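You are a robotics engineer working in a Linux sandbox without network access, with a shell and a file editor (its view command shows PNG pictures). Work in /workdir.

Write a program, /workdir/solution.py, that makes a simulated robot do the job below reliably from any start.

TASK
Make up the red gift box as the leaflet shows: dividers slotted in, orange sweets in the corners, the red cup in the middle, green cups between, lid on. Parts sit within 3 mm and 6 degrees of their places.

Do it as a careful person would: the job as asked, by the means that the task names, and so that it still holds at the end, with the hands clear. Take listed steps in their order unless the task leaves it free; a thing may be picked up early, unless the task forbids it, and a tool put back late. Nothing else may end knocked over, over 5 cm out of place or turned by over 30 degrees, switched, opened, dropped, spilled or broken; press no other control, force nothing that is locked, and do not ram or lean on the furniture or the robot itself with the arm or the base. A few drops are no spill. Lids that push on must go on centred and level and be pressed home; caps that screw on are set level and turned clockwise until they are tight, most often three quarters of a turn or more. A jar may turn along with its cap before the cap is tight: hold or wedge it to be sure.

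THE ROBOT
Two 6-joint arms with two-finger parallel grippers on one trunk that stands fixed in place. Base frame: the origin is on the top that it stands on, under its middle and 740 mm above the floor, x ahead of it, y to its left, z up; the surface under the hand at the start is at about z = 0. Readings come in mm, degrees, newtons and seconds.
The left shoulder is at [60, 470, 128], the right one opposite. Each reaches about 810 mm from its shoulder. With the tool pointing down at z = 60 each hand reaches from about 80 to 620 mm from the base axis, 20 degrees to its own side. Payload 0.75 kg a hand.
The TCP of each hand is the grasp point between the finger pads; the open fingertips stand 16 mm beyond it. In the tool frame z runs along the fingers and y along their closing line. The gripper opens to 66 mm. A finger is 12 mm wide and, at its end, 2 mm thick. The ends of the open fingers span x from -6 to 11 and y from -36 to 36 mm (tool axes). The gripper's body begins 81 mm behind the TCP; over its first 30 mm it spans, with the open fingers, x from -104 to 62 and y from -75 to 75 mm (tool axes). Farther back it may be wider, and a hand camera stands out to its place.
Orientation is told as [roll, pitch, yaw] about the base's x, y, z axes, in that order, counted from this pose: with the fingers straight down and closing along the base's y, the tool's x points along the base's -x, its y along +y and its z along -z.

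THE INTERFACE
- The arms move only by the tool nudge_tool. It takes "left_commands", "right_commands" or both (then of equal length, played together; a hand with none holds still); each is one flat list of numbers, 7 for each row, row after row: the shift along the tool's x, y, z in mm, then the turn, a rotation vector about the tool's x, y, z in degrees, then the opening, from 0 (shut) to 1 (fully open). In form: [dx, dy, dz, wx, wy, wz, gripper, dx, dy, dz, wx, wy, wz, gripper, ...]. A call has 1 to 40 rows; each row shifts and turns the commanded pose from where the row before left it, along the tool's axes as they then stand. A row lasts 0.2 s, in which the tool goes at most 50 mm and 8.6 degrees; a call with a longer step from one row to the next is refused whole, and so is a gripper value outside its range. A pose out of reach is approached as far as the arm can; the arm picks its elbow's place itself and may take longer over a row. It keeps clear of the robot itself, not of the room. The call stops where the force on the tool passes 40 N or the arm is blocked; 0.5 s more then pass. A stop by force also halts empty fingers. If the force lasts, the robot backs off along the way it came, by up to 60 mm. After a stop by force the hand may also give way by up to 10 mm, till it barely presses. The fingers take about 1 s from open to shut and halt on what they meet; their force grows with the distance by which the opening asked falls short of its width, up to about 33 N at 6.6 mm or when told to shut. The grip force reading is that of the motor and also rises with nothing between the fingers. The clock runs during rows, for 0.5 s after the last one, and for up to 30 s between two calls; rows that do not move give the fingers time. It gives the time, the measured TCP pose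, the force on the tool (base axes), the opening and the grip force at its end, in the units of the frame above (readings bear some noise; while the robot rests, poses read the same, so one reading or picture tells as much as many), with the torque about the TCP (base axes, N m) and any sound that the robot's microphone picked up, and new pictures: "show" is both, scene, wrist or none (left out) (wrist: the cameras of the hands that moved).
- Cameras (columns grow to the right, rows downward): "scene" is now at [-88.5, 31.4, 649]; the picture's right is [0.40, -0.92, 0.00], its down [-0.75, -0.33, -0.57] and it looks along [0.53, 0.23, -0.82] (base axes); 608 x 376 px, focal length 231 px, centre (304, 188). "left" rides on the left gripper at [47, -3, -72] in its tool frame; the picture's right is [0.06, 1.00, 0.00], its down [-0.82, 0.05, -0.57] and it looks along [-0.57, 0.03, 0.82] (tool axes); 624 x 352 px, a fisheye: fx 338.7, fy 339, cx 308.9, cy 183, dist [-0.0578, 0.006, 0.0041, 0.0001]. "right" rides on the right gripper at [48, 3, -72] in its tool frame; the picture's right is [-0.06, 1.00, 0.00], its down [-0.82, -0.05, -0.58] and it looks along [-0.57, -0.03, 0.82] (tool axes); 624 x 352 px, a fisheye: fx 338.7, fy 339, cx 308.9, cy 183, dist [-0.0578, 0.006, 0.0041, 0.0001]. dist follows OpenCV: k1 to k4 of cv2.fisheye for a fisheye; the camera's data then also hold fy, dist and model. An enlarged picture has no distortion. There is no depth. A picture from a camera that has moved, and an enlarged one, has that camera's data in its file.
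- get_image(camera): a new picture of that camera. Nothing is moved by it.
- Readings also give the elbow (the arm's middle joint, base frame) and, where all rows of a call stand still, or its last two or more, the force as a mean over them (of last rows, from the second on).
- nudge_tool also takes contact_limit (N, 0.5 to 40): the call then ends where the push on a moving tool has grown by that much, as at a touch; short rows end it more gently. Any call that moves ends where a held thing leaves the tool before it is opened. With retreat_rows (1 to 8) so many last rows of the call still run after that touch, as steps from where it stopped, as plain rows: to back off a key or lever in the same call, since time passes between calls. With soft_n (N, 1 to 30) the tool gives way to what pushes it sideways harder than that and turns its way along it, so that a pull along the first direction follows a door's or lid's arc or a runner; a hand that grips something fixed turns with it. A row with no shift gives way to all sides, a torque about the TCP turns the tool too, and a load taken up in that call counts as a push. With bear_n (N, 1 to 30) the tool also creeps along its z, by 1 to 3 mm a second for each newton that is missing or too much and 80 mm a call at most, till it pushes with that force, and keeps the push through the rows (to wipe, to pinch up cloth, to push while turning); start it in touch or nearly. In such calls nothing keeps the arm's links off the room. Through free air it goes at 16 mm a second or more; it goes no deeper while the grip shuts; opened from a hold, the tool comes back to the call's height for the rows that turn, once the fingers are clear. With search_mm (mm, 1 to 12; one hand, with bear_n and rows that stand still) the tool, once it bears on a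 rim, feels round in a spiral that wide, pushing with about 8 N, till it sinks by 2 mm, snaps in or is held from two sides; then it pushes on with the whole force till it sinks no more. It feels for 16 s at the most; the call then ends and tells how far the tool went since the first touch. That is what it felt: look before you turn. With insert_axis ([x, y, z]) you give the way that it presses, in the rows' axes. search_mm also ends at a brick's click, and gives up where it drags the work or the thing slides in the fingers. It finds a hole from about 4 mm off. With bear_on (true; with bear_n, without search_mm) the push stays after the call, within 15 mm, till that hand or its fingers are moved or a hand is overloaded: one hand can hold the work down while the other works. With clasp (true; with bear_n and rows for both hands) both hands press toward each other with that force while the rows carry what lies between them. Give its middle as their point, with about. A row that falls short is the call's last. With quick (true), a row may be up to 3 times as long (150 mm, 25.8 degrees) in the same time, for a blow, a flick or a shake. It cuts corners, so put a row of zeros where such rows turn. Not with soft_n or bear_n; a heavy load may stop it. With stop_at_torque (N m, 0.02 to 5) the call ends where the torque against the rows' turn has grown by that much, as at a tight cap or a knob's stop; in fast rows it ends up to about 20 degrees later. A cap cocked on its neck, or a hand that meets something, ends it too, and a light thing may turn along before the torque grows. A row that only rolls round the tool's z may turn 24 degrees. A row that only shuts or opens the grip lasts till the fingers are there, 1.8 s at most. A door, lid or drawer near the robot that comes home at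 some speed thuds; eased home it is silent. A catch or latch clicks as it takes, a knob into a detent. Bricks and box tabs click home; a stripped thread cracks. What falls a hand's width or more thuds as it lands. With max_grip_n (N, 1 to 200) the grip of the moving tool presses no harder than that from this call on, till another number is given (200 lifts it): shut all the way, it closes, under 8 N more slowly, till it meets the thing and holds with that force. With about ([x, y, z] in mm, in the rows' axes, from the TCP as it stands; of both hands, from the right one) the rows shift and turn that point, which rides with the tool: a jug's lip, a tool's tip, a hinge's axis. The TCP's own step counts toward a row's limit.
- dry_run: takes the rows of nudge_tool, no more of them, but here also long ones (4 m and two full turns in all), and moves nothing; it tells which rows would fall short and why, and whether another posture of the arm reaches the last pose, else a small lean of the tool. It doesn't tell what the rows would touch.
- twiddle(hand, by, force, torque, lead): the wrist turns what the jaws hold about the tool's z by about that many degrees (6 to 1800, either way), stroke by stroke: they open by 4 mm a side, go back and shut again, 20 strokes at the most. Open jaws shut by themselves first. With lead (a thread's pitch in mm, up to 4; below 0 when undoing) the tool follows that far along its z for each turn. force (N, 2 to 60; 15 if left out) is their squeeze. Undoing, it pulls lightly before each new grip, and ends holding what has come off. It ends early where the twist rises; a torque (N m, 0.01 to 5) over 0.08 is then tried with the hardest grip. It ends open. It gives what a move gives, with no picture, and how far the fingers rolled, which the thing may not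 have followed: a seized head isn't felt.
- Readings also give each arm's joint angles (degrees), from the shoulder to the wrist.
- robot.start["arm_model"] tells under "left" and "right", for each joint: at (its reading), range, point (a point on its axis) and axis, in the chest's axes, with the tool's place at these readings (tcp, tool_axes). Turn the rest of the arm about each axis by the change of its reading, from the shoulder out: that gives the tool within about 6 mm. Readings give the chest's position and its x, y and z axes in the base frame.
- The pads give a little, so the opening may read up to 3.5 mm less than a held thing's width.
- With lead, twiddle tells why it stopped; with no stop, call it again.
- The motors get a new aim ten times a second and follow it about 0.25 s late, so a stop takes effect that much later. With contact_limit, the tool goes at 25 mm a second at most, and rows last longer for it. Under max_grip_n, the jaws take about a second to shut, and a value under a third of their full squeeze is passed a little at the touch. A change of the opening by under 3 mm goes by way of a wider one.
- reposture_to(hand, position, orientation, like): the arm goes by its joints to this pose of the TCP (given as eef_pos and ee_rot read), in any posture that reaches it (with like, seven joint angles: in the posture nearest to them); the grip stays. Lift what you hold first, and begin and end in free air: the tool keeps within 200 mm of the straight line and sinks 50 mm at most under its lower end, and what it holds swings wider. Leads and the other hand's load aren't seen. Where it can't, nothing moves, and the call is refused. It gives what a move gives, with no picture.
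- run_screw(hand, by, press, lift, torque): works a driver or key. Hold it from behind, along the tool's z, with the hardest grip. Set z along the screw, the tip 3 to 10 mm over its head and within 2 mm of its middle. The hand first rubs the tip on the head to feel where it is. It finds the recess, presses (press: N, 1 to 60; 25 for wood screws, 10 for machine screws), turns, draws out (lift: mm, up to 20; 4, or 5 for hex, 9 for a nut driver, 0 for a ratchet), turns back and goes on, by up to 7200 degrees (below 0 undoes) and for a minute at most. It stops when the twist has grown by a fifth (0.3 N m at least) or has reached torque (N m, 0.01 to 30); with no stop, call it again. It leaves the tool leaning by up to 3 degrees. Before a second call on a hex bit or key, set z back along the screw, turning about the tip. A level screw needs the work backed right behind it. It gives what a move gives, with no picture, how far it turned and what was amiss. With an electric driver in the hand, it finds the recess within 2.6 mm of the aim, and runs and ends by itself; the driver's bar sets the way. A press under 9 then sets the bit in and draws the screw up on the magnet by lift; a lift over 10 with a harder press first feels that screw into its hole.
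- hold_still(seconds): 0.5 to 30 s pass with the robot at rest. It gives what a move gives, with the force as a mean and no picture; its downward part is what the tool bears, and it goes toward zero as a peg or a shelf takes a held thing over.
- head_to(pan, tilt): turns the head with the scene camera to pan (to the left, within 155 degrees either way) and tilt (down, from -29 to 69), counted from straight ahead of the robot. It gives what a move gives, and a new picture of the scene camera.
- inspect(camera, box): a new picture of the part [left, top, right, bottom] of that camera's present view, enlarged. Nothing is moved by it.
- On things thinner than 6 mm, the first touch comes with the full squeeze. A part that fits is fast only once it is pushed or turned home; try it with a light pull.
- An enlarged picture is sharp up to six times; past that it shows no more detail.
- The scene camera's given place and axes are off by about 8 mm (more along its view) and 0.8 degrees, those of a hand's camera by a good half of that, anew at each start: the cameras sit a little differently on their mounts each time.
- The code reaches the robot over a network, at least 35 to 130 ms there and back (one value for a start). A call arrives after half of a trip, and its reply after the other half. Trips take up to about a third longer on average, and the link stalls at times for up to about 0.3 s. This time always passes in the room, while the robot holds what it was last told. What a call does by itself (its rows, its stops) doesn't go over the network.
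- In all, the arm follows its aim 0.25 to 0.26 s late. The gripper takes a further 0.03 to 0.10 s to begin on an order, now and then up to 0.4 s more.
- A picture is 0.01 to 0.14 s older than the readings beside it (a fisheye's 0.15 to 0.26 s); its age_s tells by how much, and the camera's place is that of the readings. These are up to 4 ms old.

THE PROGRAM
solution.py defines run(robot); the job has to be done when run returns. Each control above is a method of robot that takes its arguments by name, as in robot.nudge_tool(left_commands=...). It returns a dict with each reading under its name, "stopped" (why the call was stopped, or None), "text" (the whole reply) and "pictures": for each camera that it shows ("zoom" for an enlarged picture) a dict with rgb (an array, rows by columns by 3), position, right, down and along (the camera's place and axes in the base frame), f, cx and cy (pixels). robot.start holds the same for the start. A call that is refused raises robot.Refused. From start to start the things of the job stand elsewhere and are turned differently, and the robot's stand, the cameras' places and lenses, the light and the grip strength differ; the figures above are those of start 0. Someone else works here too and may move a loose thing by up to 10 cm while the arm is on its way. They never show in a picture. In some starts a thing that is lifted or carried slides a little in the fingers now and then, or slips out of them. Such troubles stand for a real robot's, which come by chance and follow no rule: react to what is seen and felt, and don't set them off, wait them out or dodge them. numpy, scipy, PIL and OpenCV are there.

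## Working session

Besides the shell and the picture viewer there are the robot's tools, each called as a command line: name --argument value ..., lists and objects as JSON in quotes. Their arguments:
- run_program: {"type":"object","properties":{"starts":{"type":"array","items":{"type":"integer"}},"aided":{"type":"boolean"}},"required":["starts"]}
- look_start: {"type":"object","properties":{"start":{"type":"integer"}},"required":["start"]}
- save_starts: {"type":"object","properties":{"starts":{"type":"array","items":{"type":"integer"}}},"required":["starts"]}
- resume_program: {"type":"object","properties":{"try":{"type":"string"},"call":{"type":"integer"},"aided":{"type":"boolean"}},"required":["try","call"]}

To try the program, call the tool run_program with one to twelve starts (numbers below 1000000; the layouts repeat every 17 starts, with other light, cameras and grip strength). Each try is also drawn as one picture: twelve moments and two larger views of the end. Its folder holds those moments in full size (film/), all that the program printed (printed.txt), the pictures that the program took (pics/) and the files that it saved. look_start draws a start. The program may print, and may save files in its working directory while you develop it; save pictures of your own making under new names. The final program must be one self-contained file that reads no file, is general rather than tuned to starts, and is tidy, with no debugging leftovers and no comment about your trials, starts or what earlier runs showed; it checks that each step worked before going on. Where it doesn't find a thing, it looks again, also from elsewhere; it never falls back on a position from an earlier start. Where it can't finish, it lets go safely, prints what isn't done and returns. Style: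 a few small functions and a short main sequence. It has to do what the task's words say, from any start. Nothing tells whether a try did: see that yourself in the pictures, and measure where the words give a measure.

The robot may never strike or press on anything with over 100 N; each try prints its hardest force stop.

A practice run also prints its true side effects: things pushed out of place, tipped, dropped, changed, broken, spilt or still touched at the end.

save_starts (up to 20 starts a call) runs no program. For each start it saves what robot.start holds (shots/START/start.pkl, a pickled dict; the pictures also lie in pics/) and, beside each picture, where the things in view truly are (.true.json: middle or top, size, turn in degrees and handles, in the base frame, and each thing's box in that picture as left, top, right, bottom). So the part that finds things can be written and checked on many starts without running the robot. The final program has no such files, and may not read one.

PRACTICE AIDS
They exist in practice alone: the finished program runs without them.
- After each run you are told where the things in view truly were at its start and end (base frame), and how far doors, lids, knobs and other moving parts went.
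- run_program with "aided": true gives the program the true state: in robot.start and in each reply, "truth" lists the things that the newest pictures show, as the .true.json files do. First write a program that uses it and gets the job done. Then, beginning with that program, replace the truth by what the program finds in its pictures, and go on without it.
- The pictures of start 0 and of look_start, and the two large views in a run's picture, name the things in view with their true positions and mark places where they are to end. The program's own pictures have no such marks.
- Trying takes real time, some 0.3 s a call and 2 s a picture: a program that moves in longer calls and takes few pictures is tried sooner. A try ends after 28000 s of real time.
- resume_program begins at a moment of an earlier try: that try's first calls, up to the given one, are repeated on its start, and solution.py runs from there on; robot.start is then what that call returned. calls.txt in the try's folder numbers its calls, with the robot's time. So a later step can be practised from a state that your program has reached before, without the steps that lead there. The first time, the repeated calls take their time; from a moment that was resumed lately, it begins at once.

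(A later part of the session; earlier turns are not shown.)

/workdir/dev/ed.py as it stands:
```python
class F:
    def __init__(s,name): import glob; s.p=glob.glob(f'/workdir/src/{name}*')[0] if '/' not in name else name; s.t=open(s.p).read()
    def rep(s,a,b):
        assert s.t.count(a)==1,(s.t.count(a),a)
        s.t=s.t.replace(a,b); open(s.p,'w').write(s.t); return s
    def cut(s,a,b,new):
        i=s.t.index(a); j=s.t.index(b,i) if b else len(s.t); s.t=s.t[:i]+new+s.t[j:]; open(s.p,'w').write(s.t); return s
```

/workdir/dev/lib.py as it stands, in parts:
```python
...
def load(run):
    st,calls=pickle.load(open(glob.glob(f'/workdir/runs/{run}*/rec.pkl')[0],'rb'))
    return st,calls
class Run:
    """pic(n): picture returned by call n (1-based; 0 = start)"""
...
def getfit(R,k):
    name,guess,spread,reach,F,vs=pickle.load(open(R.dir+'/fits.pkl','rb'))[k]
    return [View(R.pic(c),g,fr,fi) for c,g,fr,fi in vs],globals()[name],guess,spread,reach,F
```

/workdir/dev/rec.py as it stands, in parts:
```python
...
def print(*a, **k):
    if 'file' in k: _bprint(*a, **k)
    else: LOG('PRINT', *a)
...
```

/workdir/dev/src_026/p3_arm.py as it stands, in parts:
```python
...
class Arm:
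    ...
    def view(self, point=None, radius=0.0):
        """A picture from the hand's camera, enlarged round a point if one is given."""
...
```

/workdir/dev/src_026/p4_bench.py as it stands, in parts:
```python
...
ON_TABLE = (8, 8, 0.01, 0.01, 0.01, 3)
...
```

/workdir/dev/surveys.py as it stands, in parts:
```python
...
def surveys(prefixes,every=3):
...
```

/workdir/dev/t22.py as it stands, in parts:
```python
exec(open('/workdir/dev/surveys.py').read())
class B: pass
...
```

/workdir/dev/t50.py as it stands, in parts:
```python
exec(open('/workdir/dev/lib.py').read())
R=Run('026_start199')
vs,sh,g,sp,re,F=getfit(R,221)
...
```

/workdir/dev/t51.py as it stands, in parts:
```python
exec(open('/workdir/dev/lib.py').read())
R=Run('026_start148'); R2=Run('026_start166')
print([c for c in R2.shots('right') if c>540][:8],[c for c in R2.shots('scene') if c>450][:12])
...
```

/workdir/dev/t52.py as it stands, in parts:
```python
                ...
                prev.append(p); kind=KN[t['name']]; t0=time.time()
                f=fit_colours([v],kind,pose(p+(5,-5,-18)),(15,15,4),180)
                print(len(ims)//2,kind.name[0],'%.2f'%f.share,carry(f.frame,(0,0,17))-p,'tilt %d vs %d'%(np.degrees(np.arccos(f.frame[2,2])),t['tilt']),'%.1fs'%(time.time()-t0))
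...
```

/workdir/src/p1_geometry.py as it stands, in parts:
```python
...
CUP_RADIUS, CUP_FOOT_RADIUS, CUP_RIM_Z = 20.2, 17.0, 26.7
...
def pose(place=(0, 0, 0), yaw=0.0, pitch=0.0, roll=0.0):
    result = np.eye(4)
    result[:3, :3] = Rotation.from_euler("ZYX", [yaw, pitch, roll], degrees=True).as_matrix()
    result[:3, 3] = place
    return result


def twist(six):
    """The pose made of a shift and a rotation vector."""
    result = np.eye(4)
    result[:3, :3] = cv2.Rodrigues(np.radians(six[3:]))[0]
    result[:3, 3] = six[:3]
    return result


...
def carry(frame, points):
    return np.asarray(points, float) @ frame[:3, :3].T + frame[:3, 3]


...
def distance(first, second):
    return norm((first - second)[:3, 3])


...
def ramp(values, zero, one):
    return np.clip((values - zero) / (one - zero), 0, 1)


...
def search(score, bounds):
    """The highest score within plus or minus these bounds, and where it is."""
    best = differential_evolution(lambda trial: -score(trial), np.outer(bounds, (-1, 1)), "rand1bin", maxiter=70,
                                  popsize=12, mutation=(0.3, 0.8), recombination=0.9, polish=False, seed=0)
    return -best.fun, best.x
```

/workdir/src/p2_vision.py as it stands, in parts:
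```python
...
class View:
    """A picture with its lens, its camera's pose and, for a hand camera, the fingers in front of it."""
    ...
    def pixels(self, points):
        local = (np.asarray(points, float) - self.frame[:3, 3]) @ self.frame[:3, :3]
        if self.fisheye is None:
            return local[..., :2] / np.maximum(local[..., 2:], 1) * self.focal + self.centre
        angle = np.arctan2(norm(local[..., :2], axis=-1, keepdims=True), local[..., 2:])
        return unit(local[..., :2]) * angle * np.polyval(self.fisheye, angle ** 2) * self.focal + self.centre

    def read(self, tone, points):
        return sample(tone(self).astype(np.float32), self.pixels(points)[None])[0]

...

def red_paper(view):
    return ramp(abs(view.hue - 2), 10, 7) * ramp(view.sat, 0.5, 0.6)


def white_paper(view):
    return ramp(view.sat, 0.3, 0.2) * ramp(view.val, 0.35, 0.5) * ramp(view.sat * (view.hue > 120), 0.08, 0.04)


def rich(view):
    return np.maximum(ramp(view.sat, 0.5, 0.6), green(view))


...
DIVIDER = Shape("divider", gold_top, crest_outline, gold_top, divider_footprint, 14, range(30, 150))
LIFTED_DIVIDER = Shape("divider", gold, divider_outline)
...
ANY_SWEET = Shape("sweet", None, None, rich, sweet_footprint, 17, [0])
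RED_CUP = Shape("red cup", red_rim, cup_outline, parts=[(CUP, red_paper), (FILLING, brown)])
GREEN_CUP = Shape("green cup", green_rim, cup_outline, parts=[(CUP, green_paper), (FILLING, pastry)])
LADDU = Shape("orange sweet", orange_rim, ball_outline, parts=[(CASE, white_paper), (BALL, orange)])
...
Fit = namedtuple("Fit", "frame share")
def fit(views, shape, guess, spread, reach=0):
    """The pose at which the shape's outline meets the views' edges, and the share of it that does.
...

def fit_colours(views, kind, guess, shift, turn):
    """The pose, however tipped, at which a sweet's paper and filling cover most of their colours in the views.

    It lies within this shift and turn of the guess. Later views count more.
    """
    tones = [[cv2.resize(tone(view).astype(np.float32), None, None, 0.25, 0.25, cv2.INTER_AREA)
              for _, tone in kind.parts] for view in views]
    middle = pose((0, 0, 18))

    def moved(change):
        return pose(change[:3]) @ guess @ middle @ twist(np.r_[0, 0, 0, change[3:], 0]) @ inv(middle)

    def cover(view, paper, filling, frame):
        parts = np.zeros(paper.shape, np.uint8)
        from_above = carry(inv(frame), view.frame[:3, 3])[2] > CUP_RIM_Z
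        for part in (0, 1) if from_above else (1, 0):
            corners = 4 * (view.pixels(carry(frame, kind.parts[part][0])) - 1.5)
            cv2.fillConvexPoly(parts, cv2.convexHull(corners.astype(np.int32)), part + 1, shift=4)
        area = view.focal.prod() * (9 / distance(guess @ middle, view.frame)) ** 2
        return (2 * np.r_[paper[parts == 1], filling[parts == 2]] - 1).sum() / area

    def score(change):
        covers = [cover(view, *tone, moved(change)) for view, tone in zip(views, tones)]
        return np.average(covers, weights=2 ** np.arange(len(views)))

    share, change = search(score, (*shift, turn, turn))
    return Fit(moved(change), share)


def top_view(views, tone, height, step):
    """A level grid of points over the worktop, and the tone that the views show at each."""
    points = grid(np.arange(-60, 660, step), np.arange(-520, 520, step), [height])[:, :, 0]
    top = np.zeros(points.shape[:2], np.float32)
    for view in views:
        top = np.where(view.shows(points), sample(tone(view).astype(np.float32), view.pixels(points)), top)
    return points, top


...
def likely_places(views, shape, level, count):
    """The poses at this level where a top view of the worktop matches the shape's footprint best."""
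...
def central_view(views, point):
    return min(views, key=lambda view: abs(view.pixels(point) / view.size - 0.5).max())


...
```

View /workdir/dev/a.png

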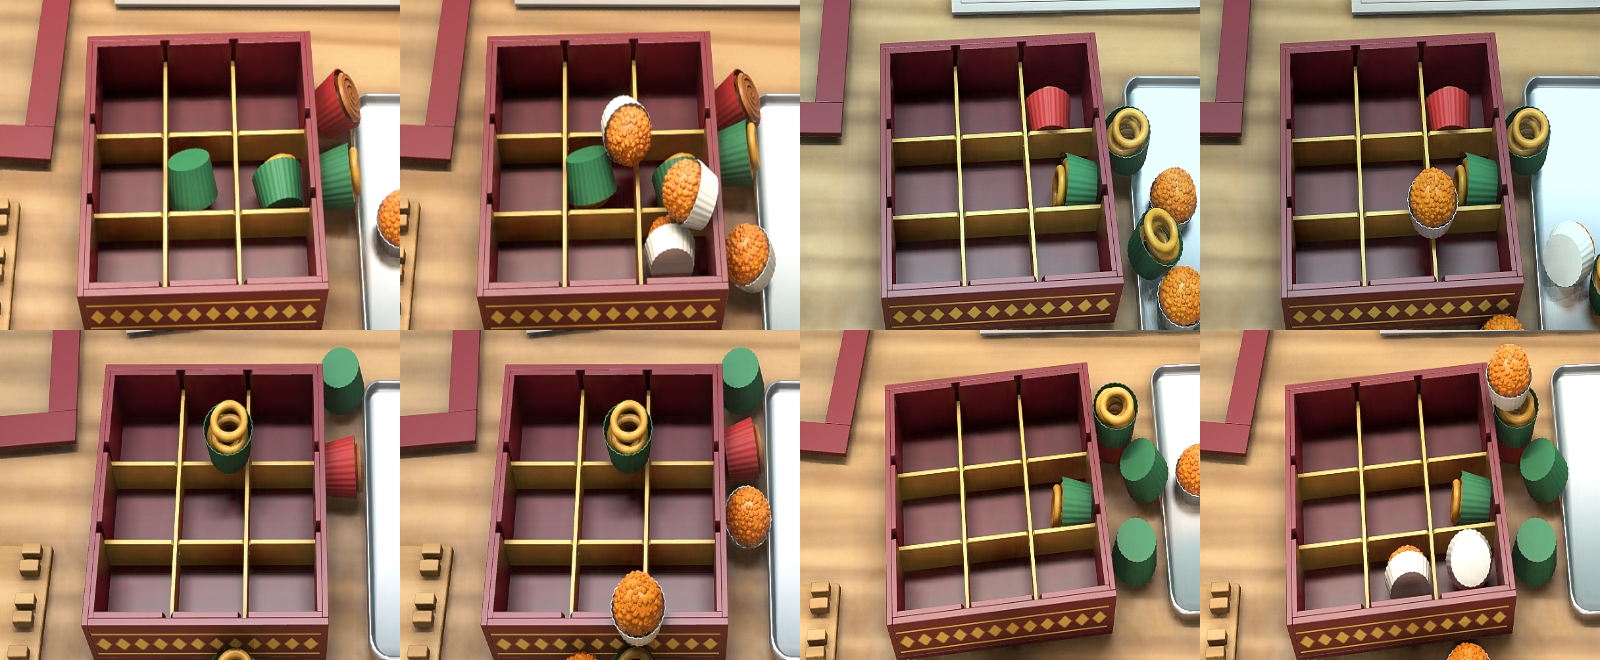

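```bash
cd /workdir && python3 - <<'E'
exec(open('/workdir/dev/ed.py').read())
F('p1').rep('''(-1, 1)), "rand1bin", maxiter=70,
                                  popsize=12, mutation=(0.3, 0.8), recombination=0.9, polish=False, seed=0)''','''(-1, 1)), strategy="rand1bin",
                                  maxiter=70, popsize=12, mutation=(0.3, 0.8), recombination=0.9, polish=False)''')
E
python3 dev/t52.py 2>&1 | tail -30
```

```text
0 r 0.84 [ 3.  -1.7 -3.9] tilt 48 vs 50 0.3s
1 g 0.69 [ 0.1  0.7 -1.9] tilt 125 vs 82 0.5s
2 g 0.70 [ 3.2 -1.8 -2.5] tilt 77 vs 74 0.5s
3 g 0.97 [ 1.5  0.1 -1.5] tilt 146 vs 147 0.4s
4 o 0.78 [ 0.5 -6.5  0.6] tilt 72 vs 36 0.3s
5 o 0.56 [ 4.9  0.4 -1.8] tilt 78 vs 68 0.3s
6 o 0.10 [-0.3 -1.9 -3.1] tilt 118 vs 103 0.6s
7 o 0.65 [-1.5 -2.7  0.9] tilt 74 vs 65 0.3s
8 r 0.88 [13.4 -0.4  1.9] tilt 162 vs 82 0.4s
9 g 0.33 [ 3.1 -3.6 -4.9] tilt 13 vs 9 0.5s
10 g 0.53 [ 2.1 -2.3 -3.2] tilt 90 vs 82 0.5s
11 o 0.65 [ 2.6 -0.3 -4.2] tilt 22 vs 0 0.2s
12 o 0.17 [-6.6 -0.5  0.5] tilt 80 vs 0 0.2s
13 r 0.70 [ 2.6 -1.9 -3.8] tilt 87 vs 87 0.6s
14 g 0.39 [ 3.  -0.1 -1.4] tilt 9 vs 0 0.5s
15 g 0.99 [ 1.8 -1.2 -1.1] tilt 157 vs 171 0.3s
16 g 0.07 [ 0.9 -1.9  2.2] tilt 46 vs 0 0.6s
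17 o 0.05 [-4.   3.2 -1. ] tilt 89 vs 0 0.2s
18 o 0.81 [ 3.   4.2 -1.2] tilt 61 vs 0 0.3s
19 o 0.75 [ -4.8 -20.9   4.3] tilt 110 vs 20 0.5s
20 r 0.53 [ 3.1 -1.1 -4.1] tilt 9 vs 0 0.5s
21 g 0.49 [ 5.1 -0.6 -3.9] tilt 87 vs 82 0.6s
22 g 0.16 [-10.1  -7.6  -4.7] tilt 36 vs 0 0.6s
23 o 0.81 [ 2.8 -0.4 -0.5] tilt 153 vs 149 0.2s
24 o 0.69 [ 1.9 -0.8 -4.1] tilt 6 vs 0 0.3s
25 o 0.09 [-4.3  2.6 -1.6] tilt 160 vs 111 0.6s
```

View /workdir/dev/a.png

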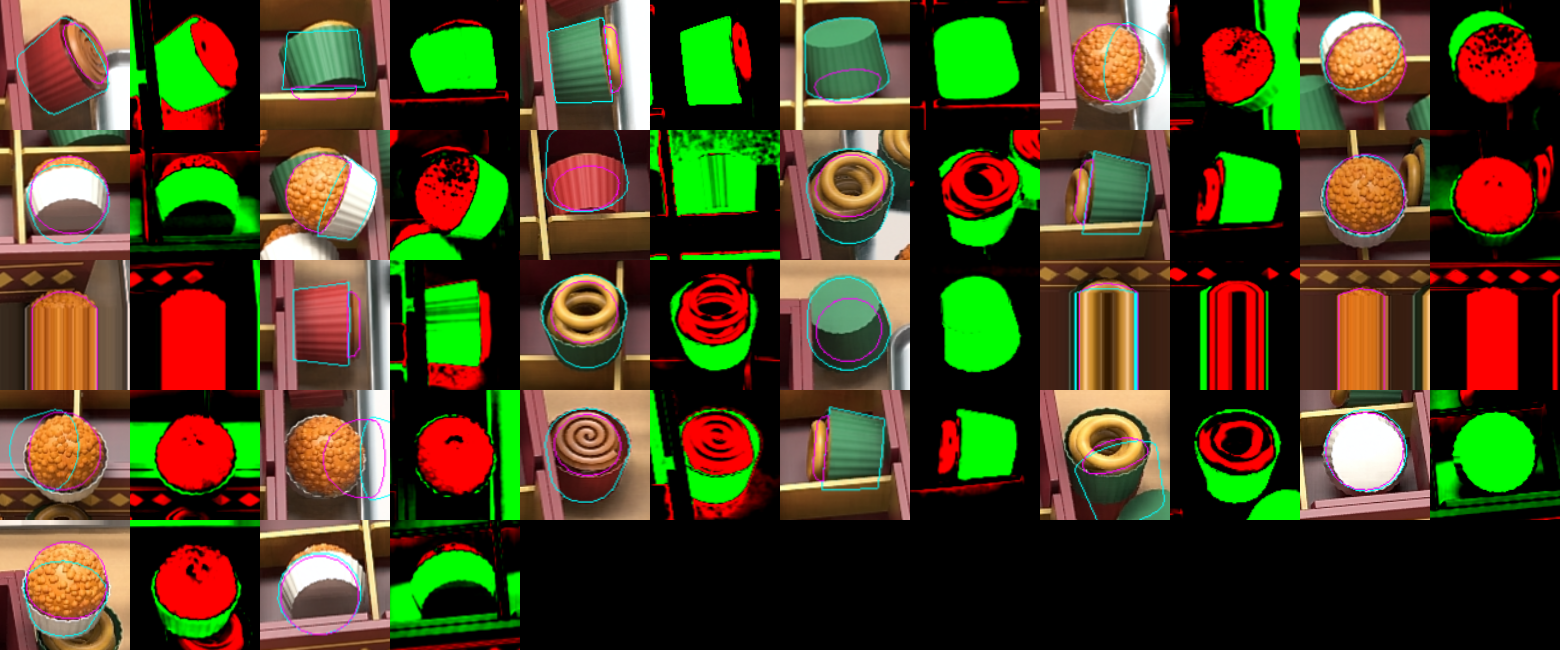

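```bash
cd /workdir && python3 - <<'E'
exec(open('/workdir/dev/ed.py').read())
F('p2').cut('def red_paper','def rich','''def red_paper(view):
    return ramp(abs(view.hue - 2), 10, 7) * ramp(view.sat, 0.45, 0.55) * ramp(view.val, 0.2, 0.5)


def white_paper(view):
    return ramp(view.sat - 0.15 * (abs(view.hue - 40) < 30), 0.16, 0.08) * ramp(view.val, 0.2, 0.5)


''').cut('def fit_colours','def top_view','''def likeness(view, kind, place):
    """A function that tells how well a sweet at a pose near this place matches the view's colours and edges."""
    scale = min(1, distance(place, view.frame) / view.focal[0])
    paper, filling, rgb = (cv2.resize(np.float32(image), None, None, scale, scale, cv2.INTER_AREA)
                           for image in (*(tone(view) for _, tone in kind.parts), view.rgb))
    edges = ramp(cv2.morphologyEx(np.log(cv2.medianBlur(rgb, 5) + 30), cv2.MORPH_GRADIENT, None).max(2), 0, 0.3)
    worth = np.stack([0 * paper, paper - filling - 0.2, 1.6 * filling - paper - 0.2]) / 1250

    def score(frame):
        parts = np.zeros(paper.shape, np.uint8)
        for part in (0, 1) if carry(inv(frame), view.frame[:3, 3])[2] > CUP_RIM_Z else (1, 0):
            corners = 16 * scale * (view.pixels(carry(frame, kind.parts[part][0])) + 0.5) - 8
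            cv2.fillConvexPoly(parts, cv2.convexHull(corners.astype(np.int32)), part + 1, shift=4)
        outline = cv2.morphologyEx(parts.clip(0, 1), cv2.MORPH_GRADIENT, None) > 0
        return (worth[1][parts == 1].sum() + worth[2][parts == 2].sum() + edges[outline].sum() / 320) / 2

    return score


def fit_tipped(views, kind, guess, shift, turn):
    """The likeliest pose of a sweet within this shift and turn of the guess. Later views count more."""
    middle = pose((0, 0, 18))
    scores = [likeness(view, kind, guess @ middle) for view in views]

    def moved(change):
        return pose(change[:3]) @ guess @ middle @ twist(np.r_[0, 0, 0, change[3:], 0]) @ inv(middle)

    share, change = search(lambda trial: np.average([score(moved(trial)) for score in scores],
                                                    weights=2 ** np.arange(len(views))), (*shift, turn, turn))
    return Fit(moved(change), share)


''')
E
sed -i 's/fit_colours/fit_tipped/' dev/t52.py; python3 dev/t52.py 2>&1 | tail -30
```

```text
0 r 0.93 [ 0.  -0.9  0.6] tilt 48 vs 50 0.5s
1 g 0.79 [3.  0.5 2. ] tilt 65 vs 82 1.0s
2 g 0.82 [ 1.3 -2.1  0.3] tilt 76 vs 74 0.9s
3 g 0.94 [-2.8 -0.1  4.3] tilt 146 vs 147 1.0s
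4 o 0.99 [-2.7 -6.2 -0.2] tilt 60 vs 36 0.4s
5 o 1.07 [ 4.3  0.9 -0.6] tilt 82 vs 68 0.4s
6 o 0.59 [ 3.4  0.1 -2. ] tilt 96 vs 103 1.1s
7 o 1.00 [-2.  -2.6  1.9] tilt 73 vs 65 0.4s
8 r 0.65 [-3.9  2.   4.1] tilt 154 vs 82 1.1s
9 g 0.81 [ 0.2 -2.4 -1.5] tilt 9 vs 9 0.6s
10 g 0.73 [ 0.3  0.9 -1.5] tilt 79 vs 82 0.9s
11 o 1.10 [-2.4  0.5 -1.3] tilt 10 vs 0 0.5s
12 o 0.34 [16.7 -6.8  3.4] tilt 63 vs 0 0.9s
13 r 0.61 [0.3 4.  1.6] tilt 101 vs 87 1.1s
14 g 0.92 [-0.7 -0.5  2.6] tilt 7 vs 0 0.6s
15 g 0.93 [ 0.2 -1.8 -1.8] tilt 163 vs 171 0.9s
16 g 0.22 [11.9  8.1 -1.3] tilt 46 vs 0 1.0s
17 o 0.28 [ 13.8 -10.5   1.5] tilt 66 vs 0 0.4s
18 o 1.09 [ 0.1 -0.5 -3.2] tilt 6 vs 0 0.4s
19 o 1.02 [-1.1 -0.5  0.1] tilt 29 vs 20 0.3s
20 r 0.78 [-1.  -0.6  0.7] tilt 9 vs 0 0.5s
21 g 0.71 [ 2.4  0.9 -1.7] tilt 77 vs 82 0.9s
22 g 0.85 [-2.3 -0.2  2.1] tilt 6 vs 0 0.6s
23 o 0.86 [ 4.4 -0.1 -3.3] tilt 136 vs 149 0.7s
24 o 1.09 [-1.4 -0.7 -2.9] tilt 12 vs 0 0.6s
25 o 0.57 [-4.2 -1.8  0.9] tilt 158 vs 111 0.9s
```

View /workdir/dev/a.png

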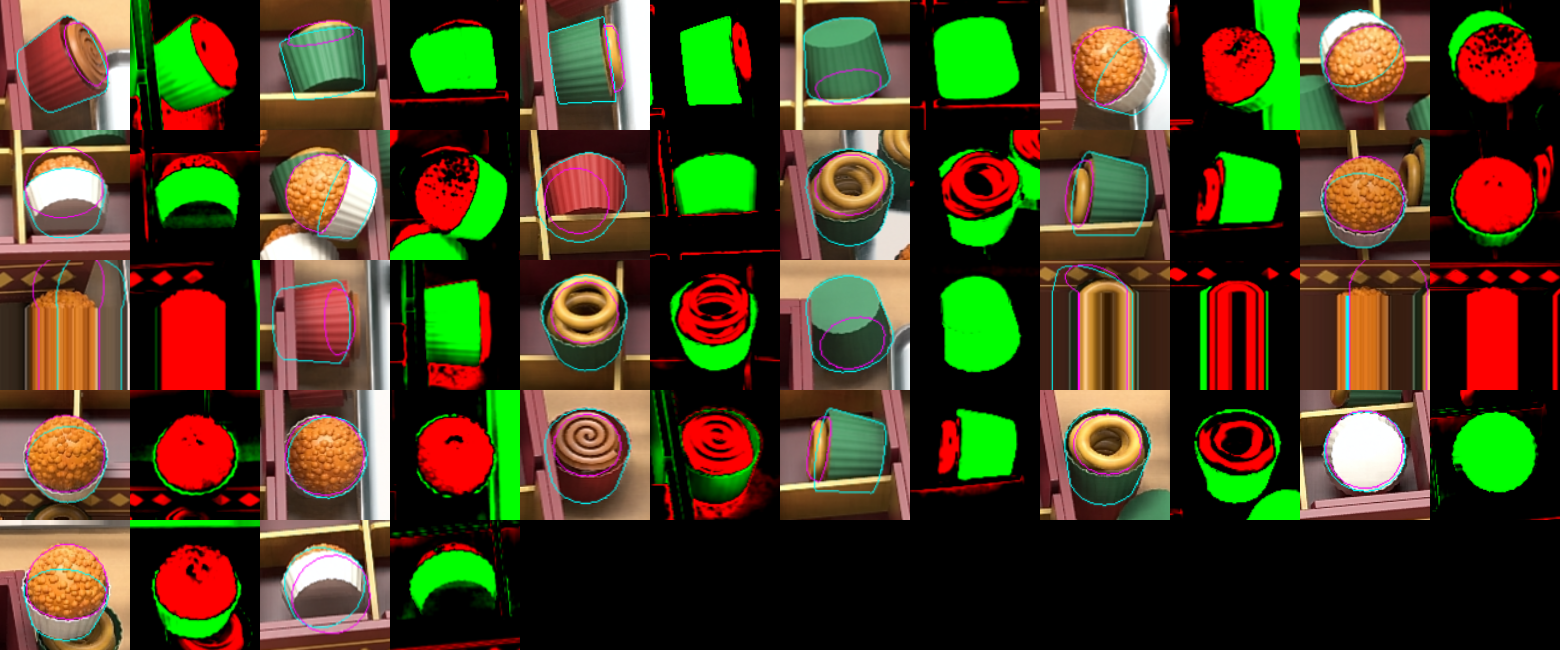

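```bash
cd /workdir && cat > dev/t53.py <<'E'
exec(open('/workdir/dev/surveys.py').read())
def patch_footprint(x, y): return np.hypot(x, y) < 12, abs(np.hypot(x, y) - 34) < 4
n=0
for name,e,vs,box,T in surveys(['026_start166','026_start199','026_start148','024_start131'],7):
    if not T: continue
    for kind in (RED_CUP,GREEN_CUP,LADDU):
        out=[]; seen=[]
        for _,tone in kind.parts:
            for fr in likely_places(vs,ANY_SWEET._replace(colour=tone,footprint=patch_footprint),4,14):
                p=fr[:3,3]; q=carry(inv(box),p)[:2]
                if min(norm((p-t)[:2]) for _,t in T)<30 or any(norm(p-s)<20 for s in seen): continue
                seen.append(p); v=central_view(vs,p); u=v.pixels(p+(0,0,18)).astype(int); a=(u-60).clip(0); 
                pic=dict(rgb=v.rgb[a[1]:a[1]+120,a[0]:a[0]+120],f=v.focal[0],cx=v.centre[0]+.5-a[0],cy=v.centre[1]+.5-a[1])
                f=fit_tipped([View(pic,1,v.frame)],kind,fr,(18,18,4),180)
                out.append((f.share,'%.2f@%d,%d%s'%(f.share,*p[:2],'B' if abs(q).max()<100 else '')))
        print(name,e,kind.name[0],len(out),*[o[1] for o in sorted(out)[::-1][:9]],flush=True)
E
timeout 550 python3 dev/t53.py 2>&1 | tail -30
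```

```text
024_start131 312 r 23 1.03@398,418 0.99@370,406 0.68@412,322 0.59@550,152 0.56@560,310 0.53@340,76B 0.50@342,28B 0.49@508,-130 0.49@496,152
024_start131 312 g 11 0.69@342,-462 0.60@376,-488 0.41@334,378 0.38@346,424 0.38@228,-452 0.36@300,-404 0.36@360,-402 0.30@382,448 0.26@478,238
024_start131 312 o 19 1.14@354,-480 1.06@382,-488 1.01@330,-440 0.96@330,-136 0.84@266,-140 0.77@394,-194 0.75@398,-308 0.72@314,462 0.72@310,434
024_start131 524 r 25 1.03@398,418 0.97@370,406 0.79@322,16B 0.68@366,76B 0.67@412,322 0.59@550,152 0.58@280,72B 0.56@560,312 0.55@524,314
024_start131 524 g 17 0.75@314,66B 0.74@326,-42B 0.71@306,-52B 0.70@272,6B 0.68@344,-466 0.67@346,-38B 0.67@390,24B 0.65@364,22B 0.64@374,-486
024_start131 524 o 25 1.13@354,-480 1.04@382,-488 1.00@382,76B 0.99@332,-442 0.76@488,518 0.74@332,-58B 0.73@314,462 0.72@318,78B 0.72@212,-212
026_start148 481 r 24 1.01@404,426 0.95@376,418 0.79@324,20B 0.67@414,330 0.57@552,160 0.57@564,318 0.56@280,78B 0.53@562,286 0.51@516,-94
026_start148 481 g 14 0.75@370,26B 0.72@300,-42B 0.72@324,100B 0.67@338,-456 0.63@370,-478 0.44@338,388 0.39@352,434 0.38@230,-446 0.38@356,-396
026_start148 481 o 23 1.15@348,-470 1.04@376,-480 0.99@326,-432 0.83@262,-130 0.77@334,-48B 0.75@506,518 0.74@328,78B 0.74@382,28B 0.73@318,472
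026_start166 488 r 25 1.01@414,414 0.98@386,406 0.77@360,-6B 0.72@402,74B 0.60@420,314 0.53@568,148 0.53@310,70B 0.49@238,36 0.49@250,66B
026_start166 488 g 18 0.76@432,26B 0.72@346,-60B 0.72@338,52B 0.69@388,-44B 0.67@428,0B 0.66@398,0B 0.63@352,-470 0.63@308,-26B 0.61@380,-478
026_start166 488 o 24 1.05@364,-482 1.03@418,66B 0.95@392,-488 0.93@340,-444 0.76@504,496 0.74@426,4B 0.73@322,468 0.72@326,434 0.71@374,-54B
026_start166 682 r 27 1.01@414,414 0.93@386,406 0.79@418,-48B 0.77@358,-6B 0.73@402,72B 0.61@422,314 0.58@306,60B 0.51@568,148 0.49@584,16
026_start166 682 g 19 0.73@344,-60B 0.73@338,54B 0.71@426,-2B 0.71@426,28B 0.70@386,-48B 0.69@404,-10B 0.62@298,0B 0.61@354,-468 0.61@308,-22B
026_start166 682 o 27 1.04@364,-482 1.02@424,-60B 1.01@420,66B 0.93@392,-488 0.90@340,-444 0.82@300,52B 0.76@504,496 0.75@426,2B 0.73@322,468
```

```bash
cd /workdir && cat > dev/t54.py <<'E'
exec(open('/workdir/dev/lib.py').read())
import re
rows=[]
for run in sorted(glob.glob('/workdir/runs/02[46]*')):
    R=Run(os.path.basename(run)); fs=pickle.load(open(R.dir+'/fits.pkl','rb')); out=[]
    for k,f in enumerate(fs):
        if f[0]=='DIVIDER' and f[3]==20 and len(out)<5:
            box=[g[4] for g in fs[:k] if g[0]=='BOX'][-1]
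            if abs(carry(inv(box),f[4][:3,3])[:2]).max()<106: continue
            (v,),sh,g,sp,_,F=getfit(R,k)
            r=[fit([v],DIVIDER,g@pose((s,0,0)),ON_TABLE,20) for s in (0,-25,25)]
            out.append(' '.join('%d(%d)'%(100*x.share,(inv(g)@x.frame)[0,3]) for x in r)+' L%d'%(100*fit([v],LIFTED_DIVIDER,r[0].frame,(1,1,1,.01,.01,.3)).share))
    print(run[-3:],' | '.join(out))
E
python3 dev/t54.py
```

```text
102 100(0) 94(-19) 93(24) L83 | 100(0) 93(-25) 93(24) L82 | 95(0) 83(-25) 83(24) L83 | 100(0) 93(-25) 93(24) L82 | 100(0) 94(-20) 93(24) L83
105 100(0) 93(-24) 90(24) L85 | 100(0) 93(-24) 91(24) L85 | 95(0) 86(-25) 83(24) L85 | 100(0) 93(-25) 91(24) L85 | 100(0) 93(-25) 93(24) L85
118 90(0) 77(-24) 73(25) L94 | 94(-1) 83(-25) 77(24) L88 | 94(0) 84(-24) 77(25) L87 | 90(-1) 77(-24) 72(25) L90 | 94(-1) 83(-24) 77(25) L88
128 96(0) 88(-24) 77(24) L80 | 98(0) 85(-24) 77(25) L88 | 90(-1) 79(-24) 71(24) L87 | 95(0) 87(-20) 77(24) L84 | 93(0) 85(-25) 77(24) L86
131 95(0) 85(-24) 87(24) L87 | 95(0) 85(-24) 85(25) L87 | 91(0) 78(-24) 79(25) L88 | 94(0) 87(-25) 87(24) L88 | 95(0) 85(-24) 85(25) L88
132 100(0) 93(-25) 93(24) L85 | 100(0) 93(-24) 93(24) L82 | 95(0) 85(-25) 84(24) L85 | 100(0) 93(-25) 93(24) L84 | 100(0) 93(-24) 93(24) L83
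145 94(0) 87(-25) 77(24) L84 | 94(0) 85(-25) 77(24) L86 | 89(0) 78(-25) 73(24) L87 | 94(0) 87(-24) 77(25) L79 | 92(0) 85(-25) 77(24) L87
t88 100(0) 93(-25) 91(24) L85 | 100(0) 93(-24) 91(25) L85 | 95(0) 86(-25) 82(24) L85 | 100(0) 93(-24) 91(25) L85 | 100(0) 93(-25) 91(24) L83
148 94(0) 87(-25) 89(24) L87 | 95(0) 87(-25) 87(24) L87 | 90(0) 80(-24) 81(25) L88 | 95(0) 88(-24) 89(25) L87 | 95(0) 87(-24) 87(24) L87
149 100(0) 93(-24) 93(25) L84 | 100(0) 93(-24) 93(24) L84 | 94(0) 85(-24) 84(25) L85 | 100(0) 93(-24) 93(25) L84 | 100(0) 93(-24) 93(25) L85
162 94(0) 84(-24) 77(24) L82 | 94(1) 87(-24) 77(24) L80 | 89(-1) 78(-25) 73(24) L87 | 94(0) 85(-24) 77(25) L84 | 94(1) 85(-24) 77(24) L82
165 95(0) 88(-24) 87(24) L87 | 95(0) 85(-25) 87(24) L87 | 91(0) 76(-24) 79(25) L87 | 95(0) 87(-24) 87(24) L87 | 95(0) 85(-25) 87(24) L87
166 100(0) 93(-25) 91(24) L85 | 100(0) 93(-24) 93(25) L85 | 94(0) 83(-24) 84(24) L85 | 100(0) 93(-24) 93(24) L84 | 100(0) 93(-24) 93(25) L86
179 94(0) 88(-19) 78(25) L78 | 94(-1) 85(-24) 77(25) L88 | 89(-1) 79(-25) 72(25) L87 | 94(0) 88(-24) 77(25) L79 | 94(-1) 86(-20) 77(25) L87
182 94(0) 87(-24) 87(25) L87 | 95(0) 85(-24) 87(25) L87 | 91(0) 78(-24) 79(24) L87 | 95(0) 87(-24) 87(25) L87 | 95(0) 85(-24) 87(25) L87
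183 100(0) 93(-25) 93(24) L84 | 100(0) 93(-24) 91(24) L85 | 94(0) 84(-24) 85(25) L85 | 100(0) 93(-24) 93(24) L84 | 100(0) 93(-24) 91(25) L85
196 94(0) 86(-24) 77(25) L78 | 94(-1) 84(-25) 77(24) L87 | 90(0) 78(-25) 73(24) L89 | 94(0) 85(-25) 77(24) L78 | 90(0) 84(-25) 77(24) L88
199 93(0) 84(-24) 87(25) L84 | 89(0) 76(-24) 79(29) L87 | 93(0) 84(-24) 88(25) L84 | 85(0) 75(-24) 79(24) L80 | 93(0) 84(-24) 87(25) L85
200 100(0) 93(-24) 93(25) L84 | 100(0) 93(-25) 91(24) L85 | 94(1) 83(-24) 85(25) L85 | 100(0) 93(-24) 93(25) L84 | 100(0) 93(-24) 93(24) L85
213 94(0) 88(-19) 77(24) L80 | 94(-1) 85(-25) 77(24) L87 | 90(0) 78(-25) 72(24) L87 | 94(0) 88(-19) 77(25) L81 | 90(0) 86(-24) 77(25) L88
```

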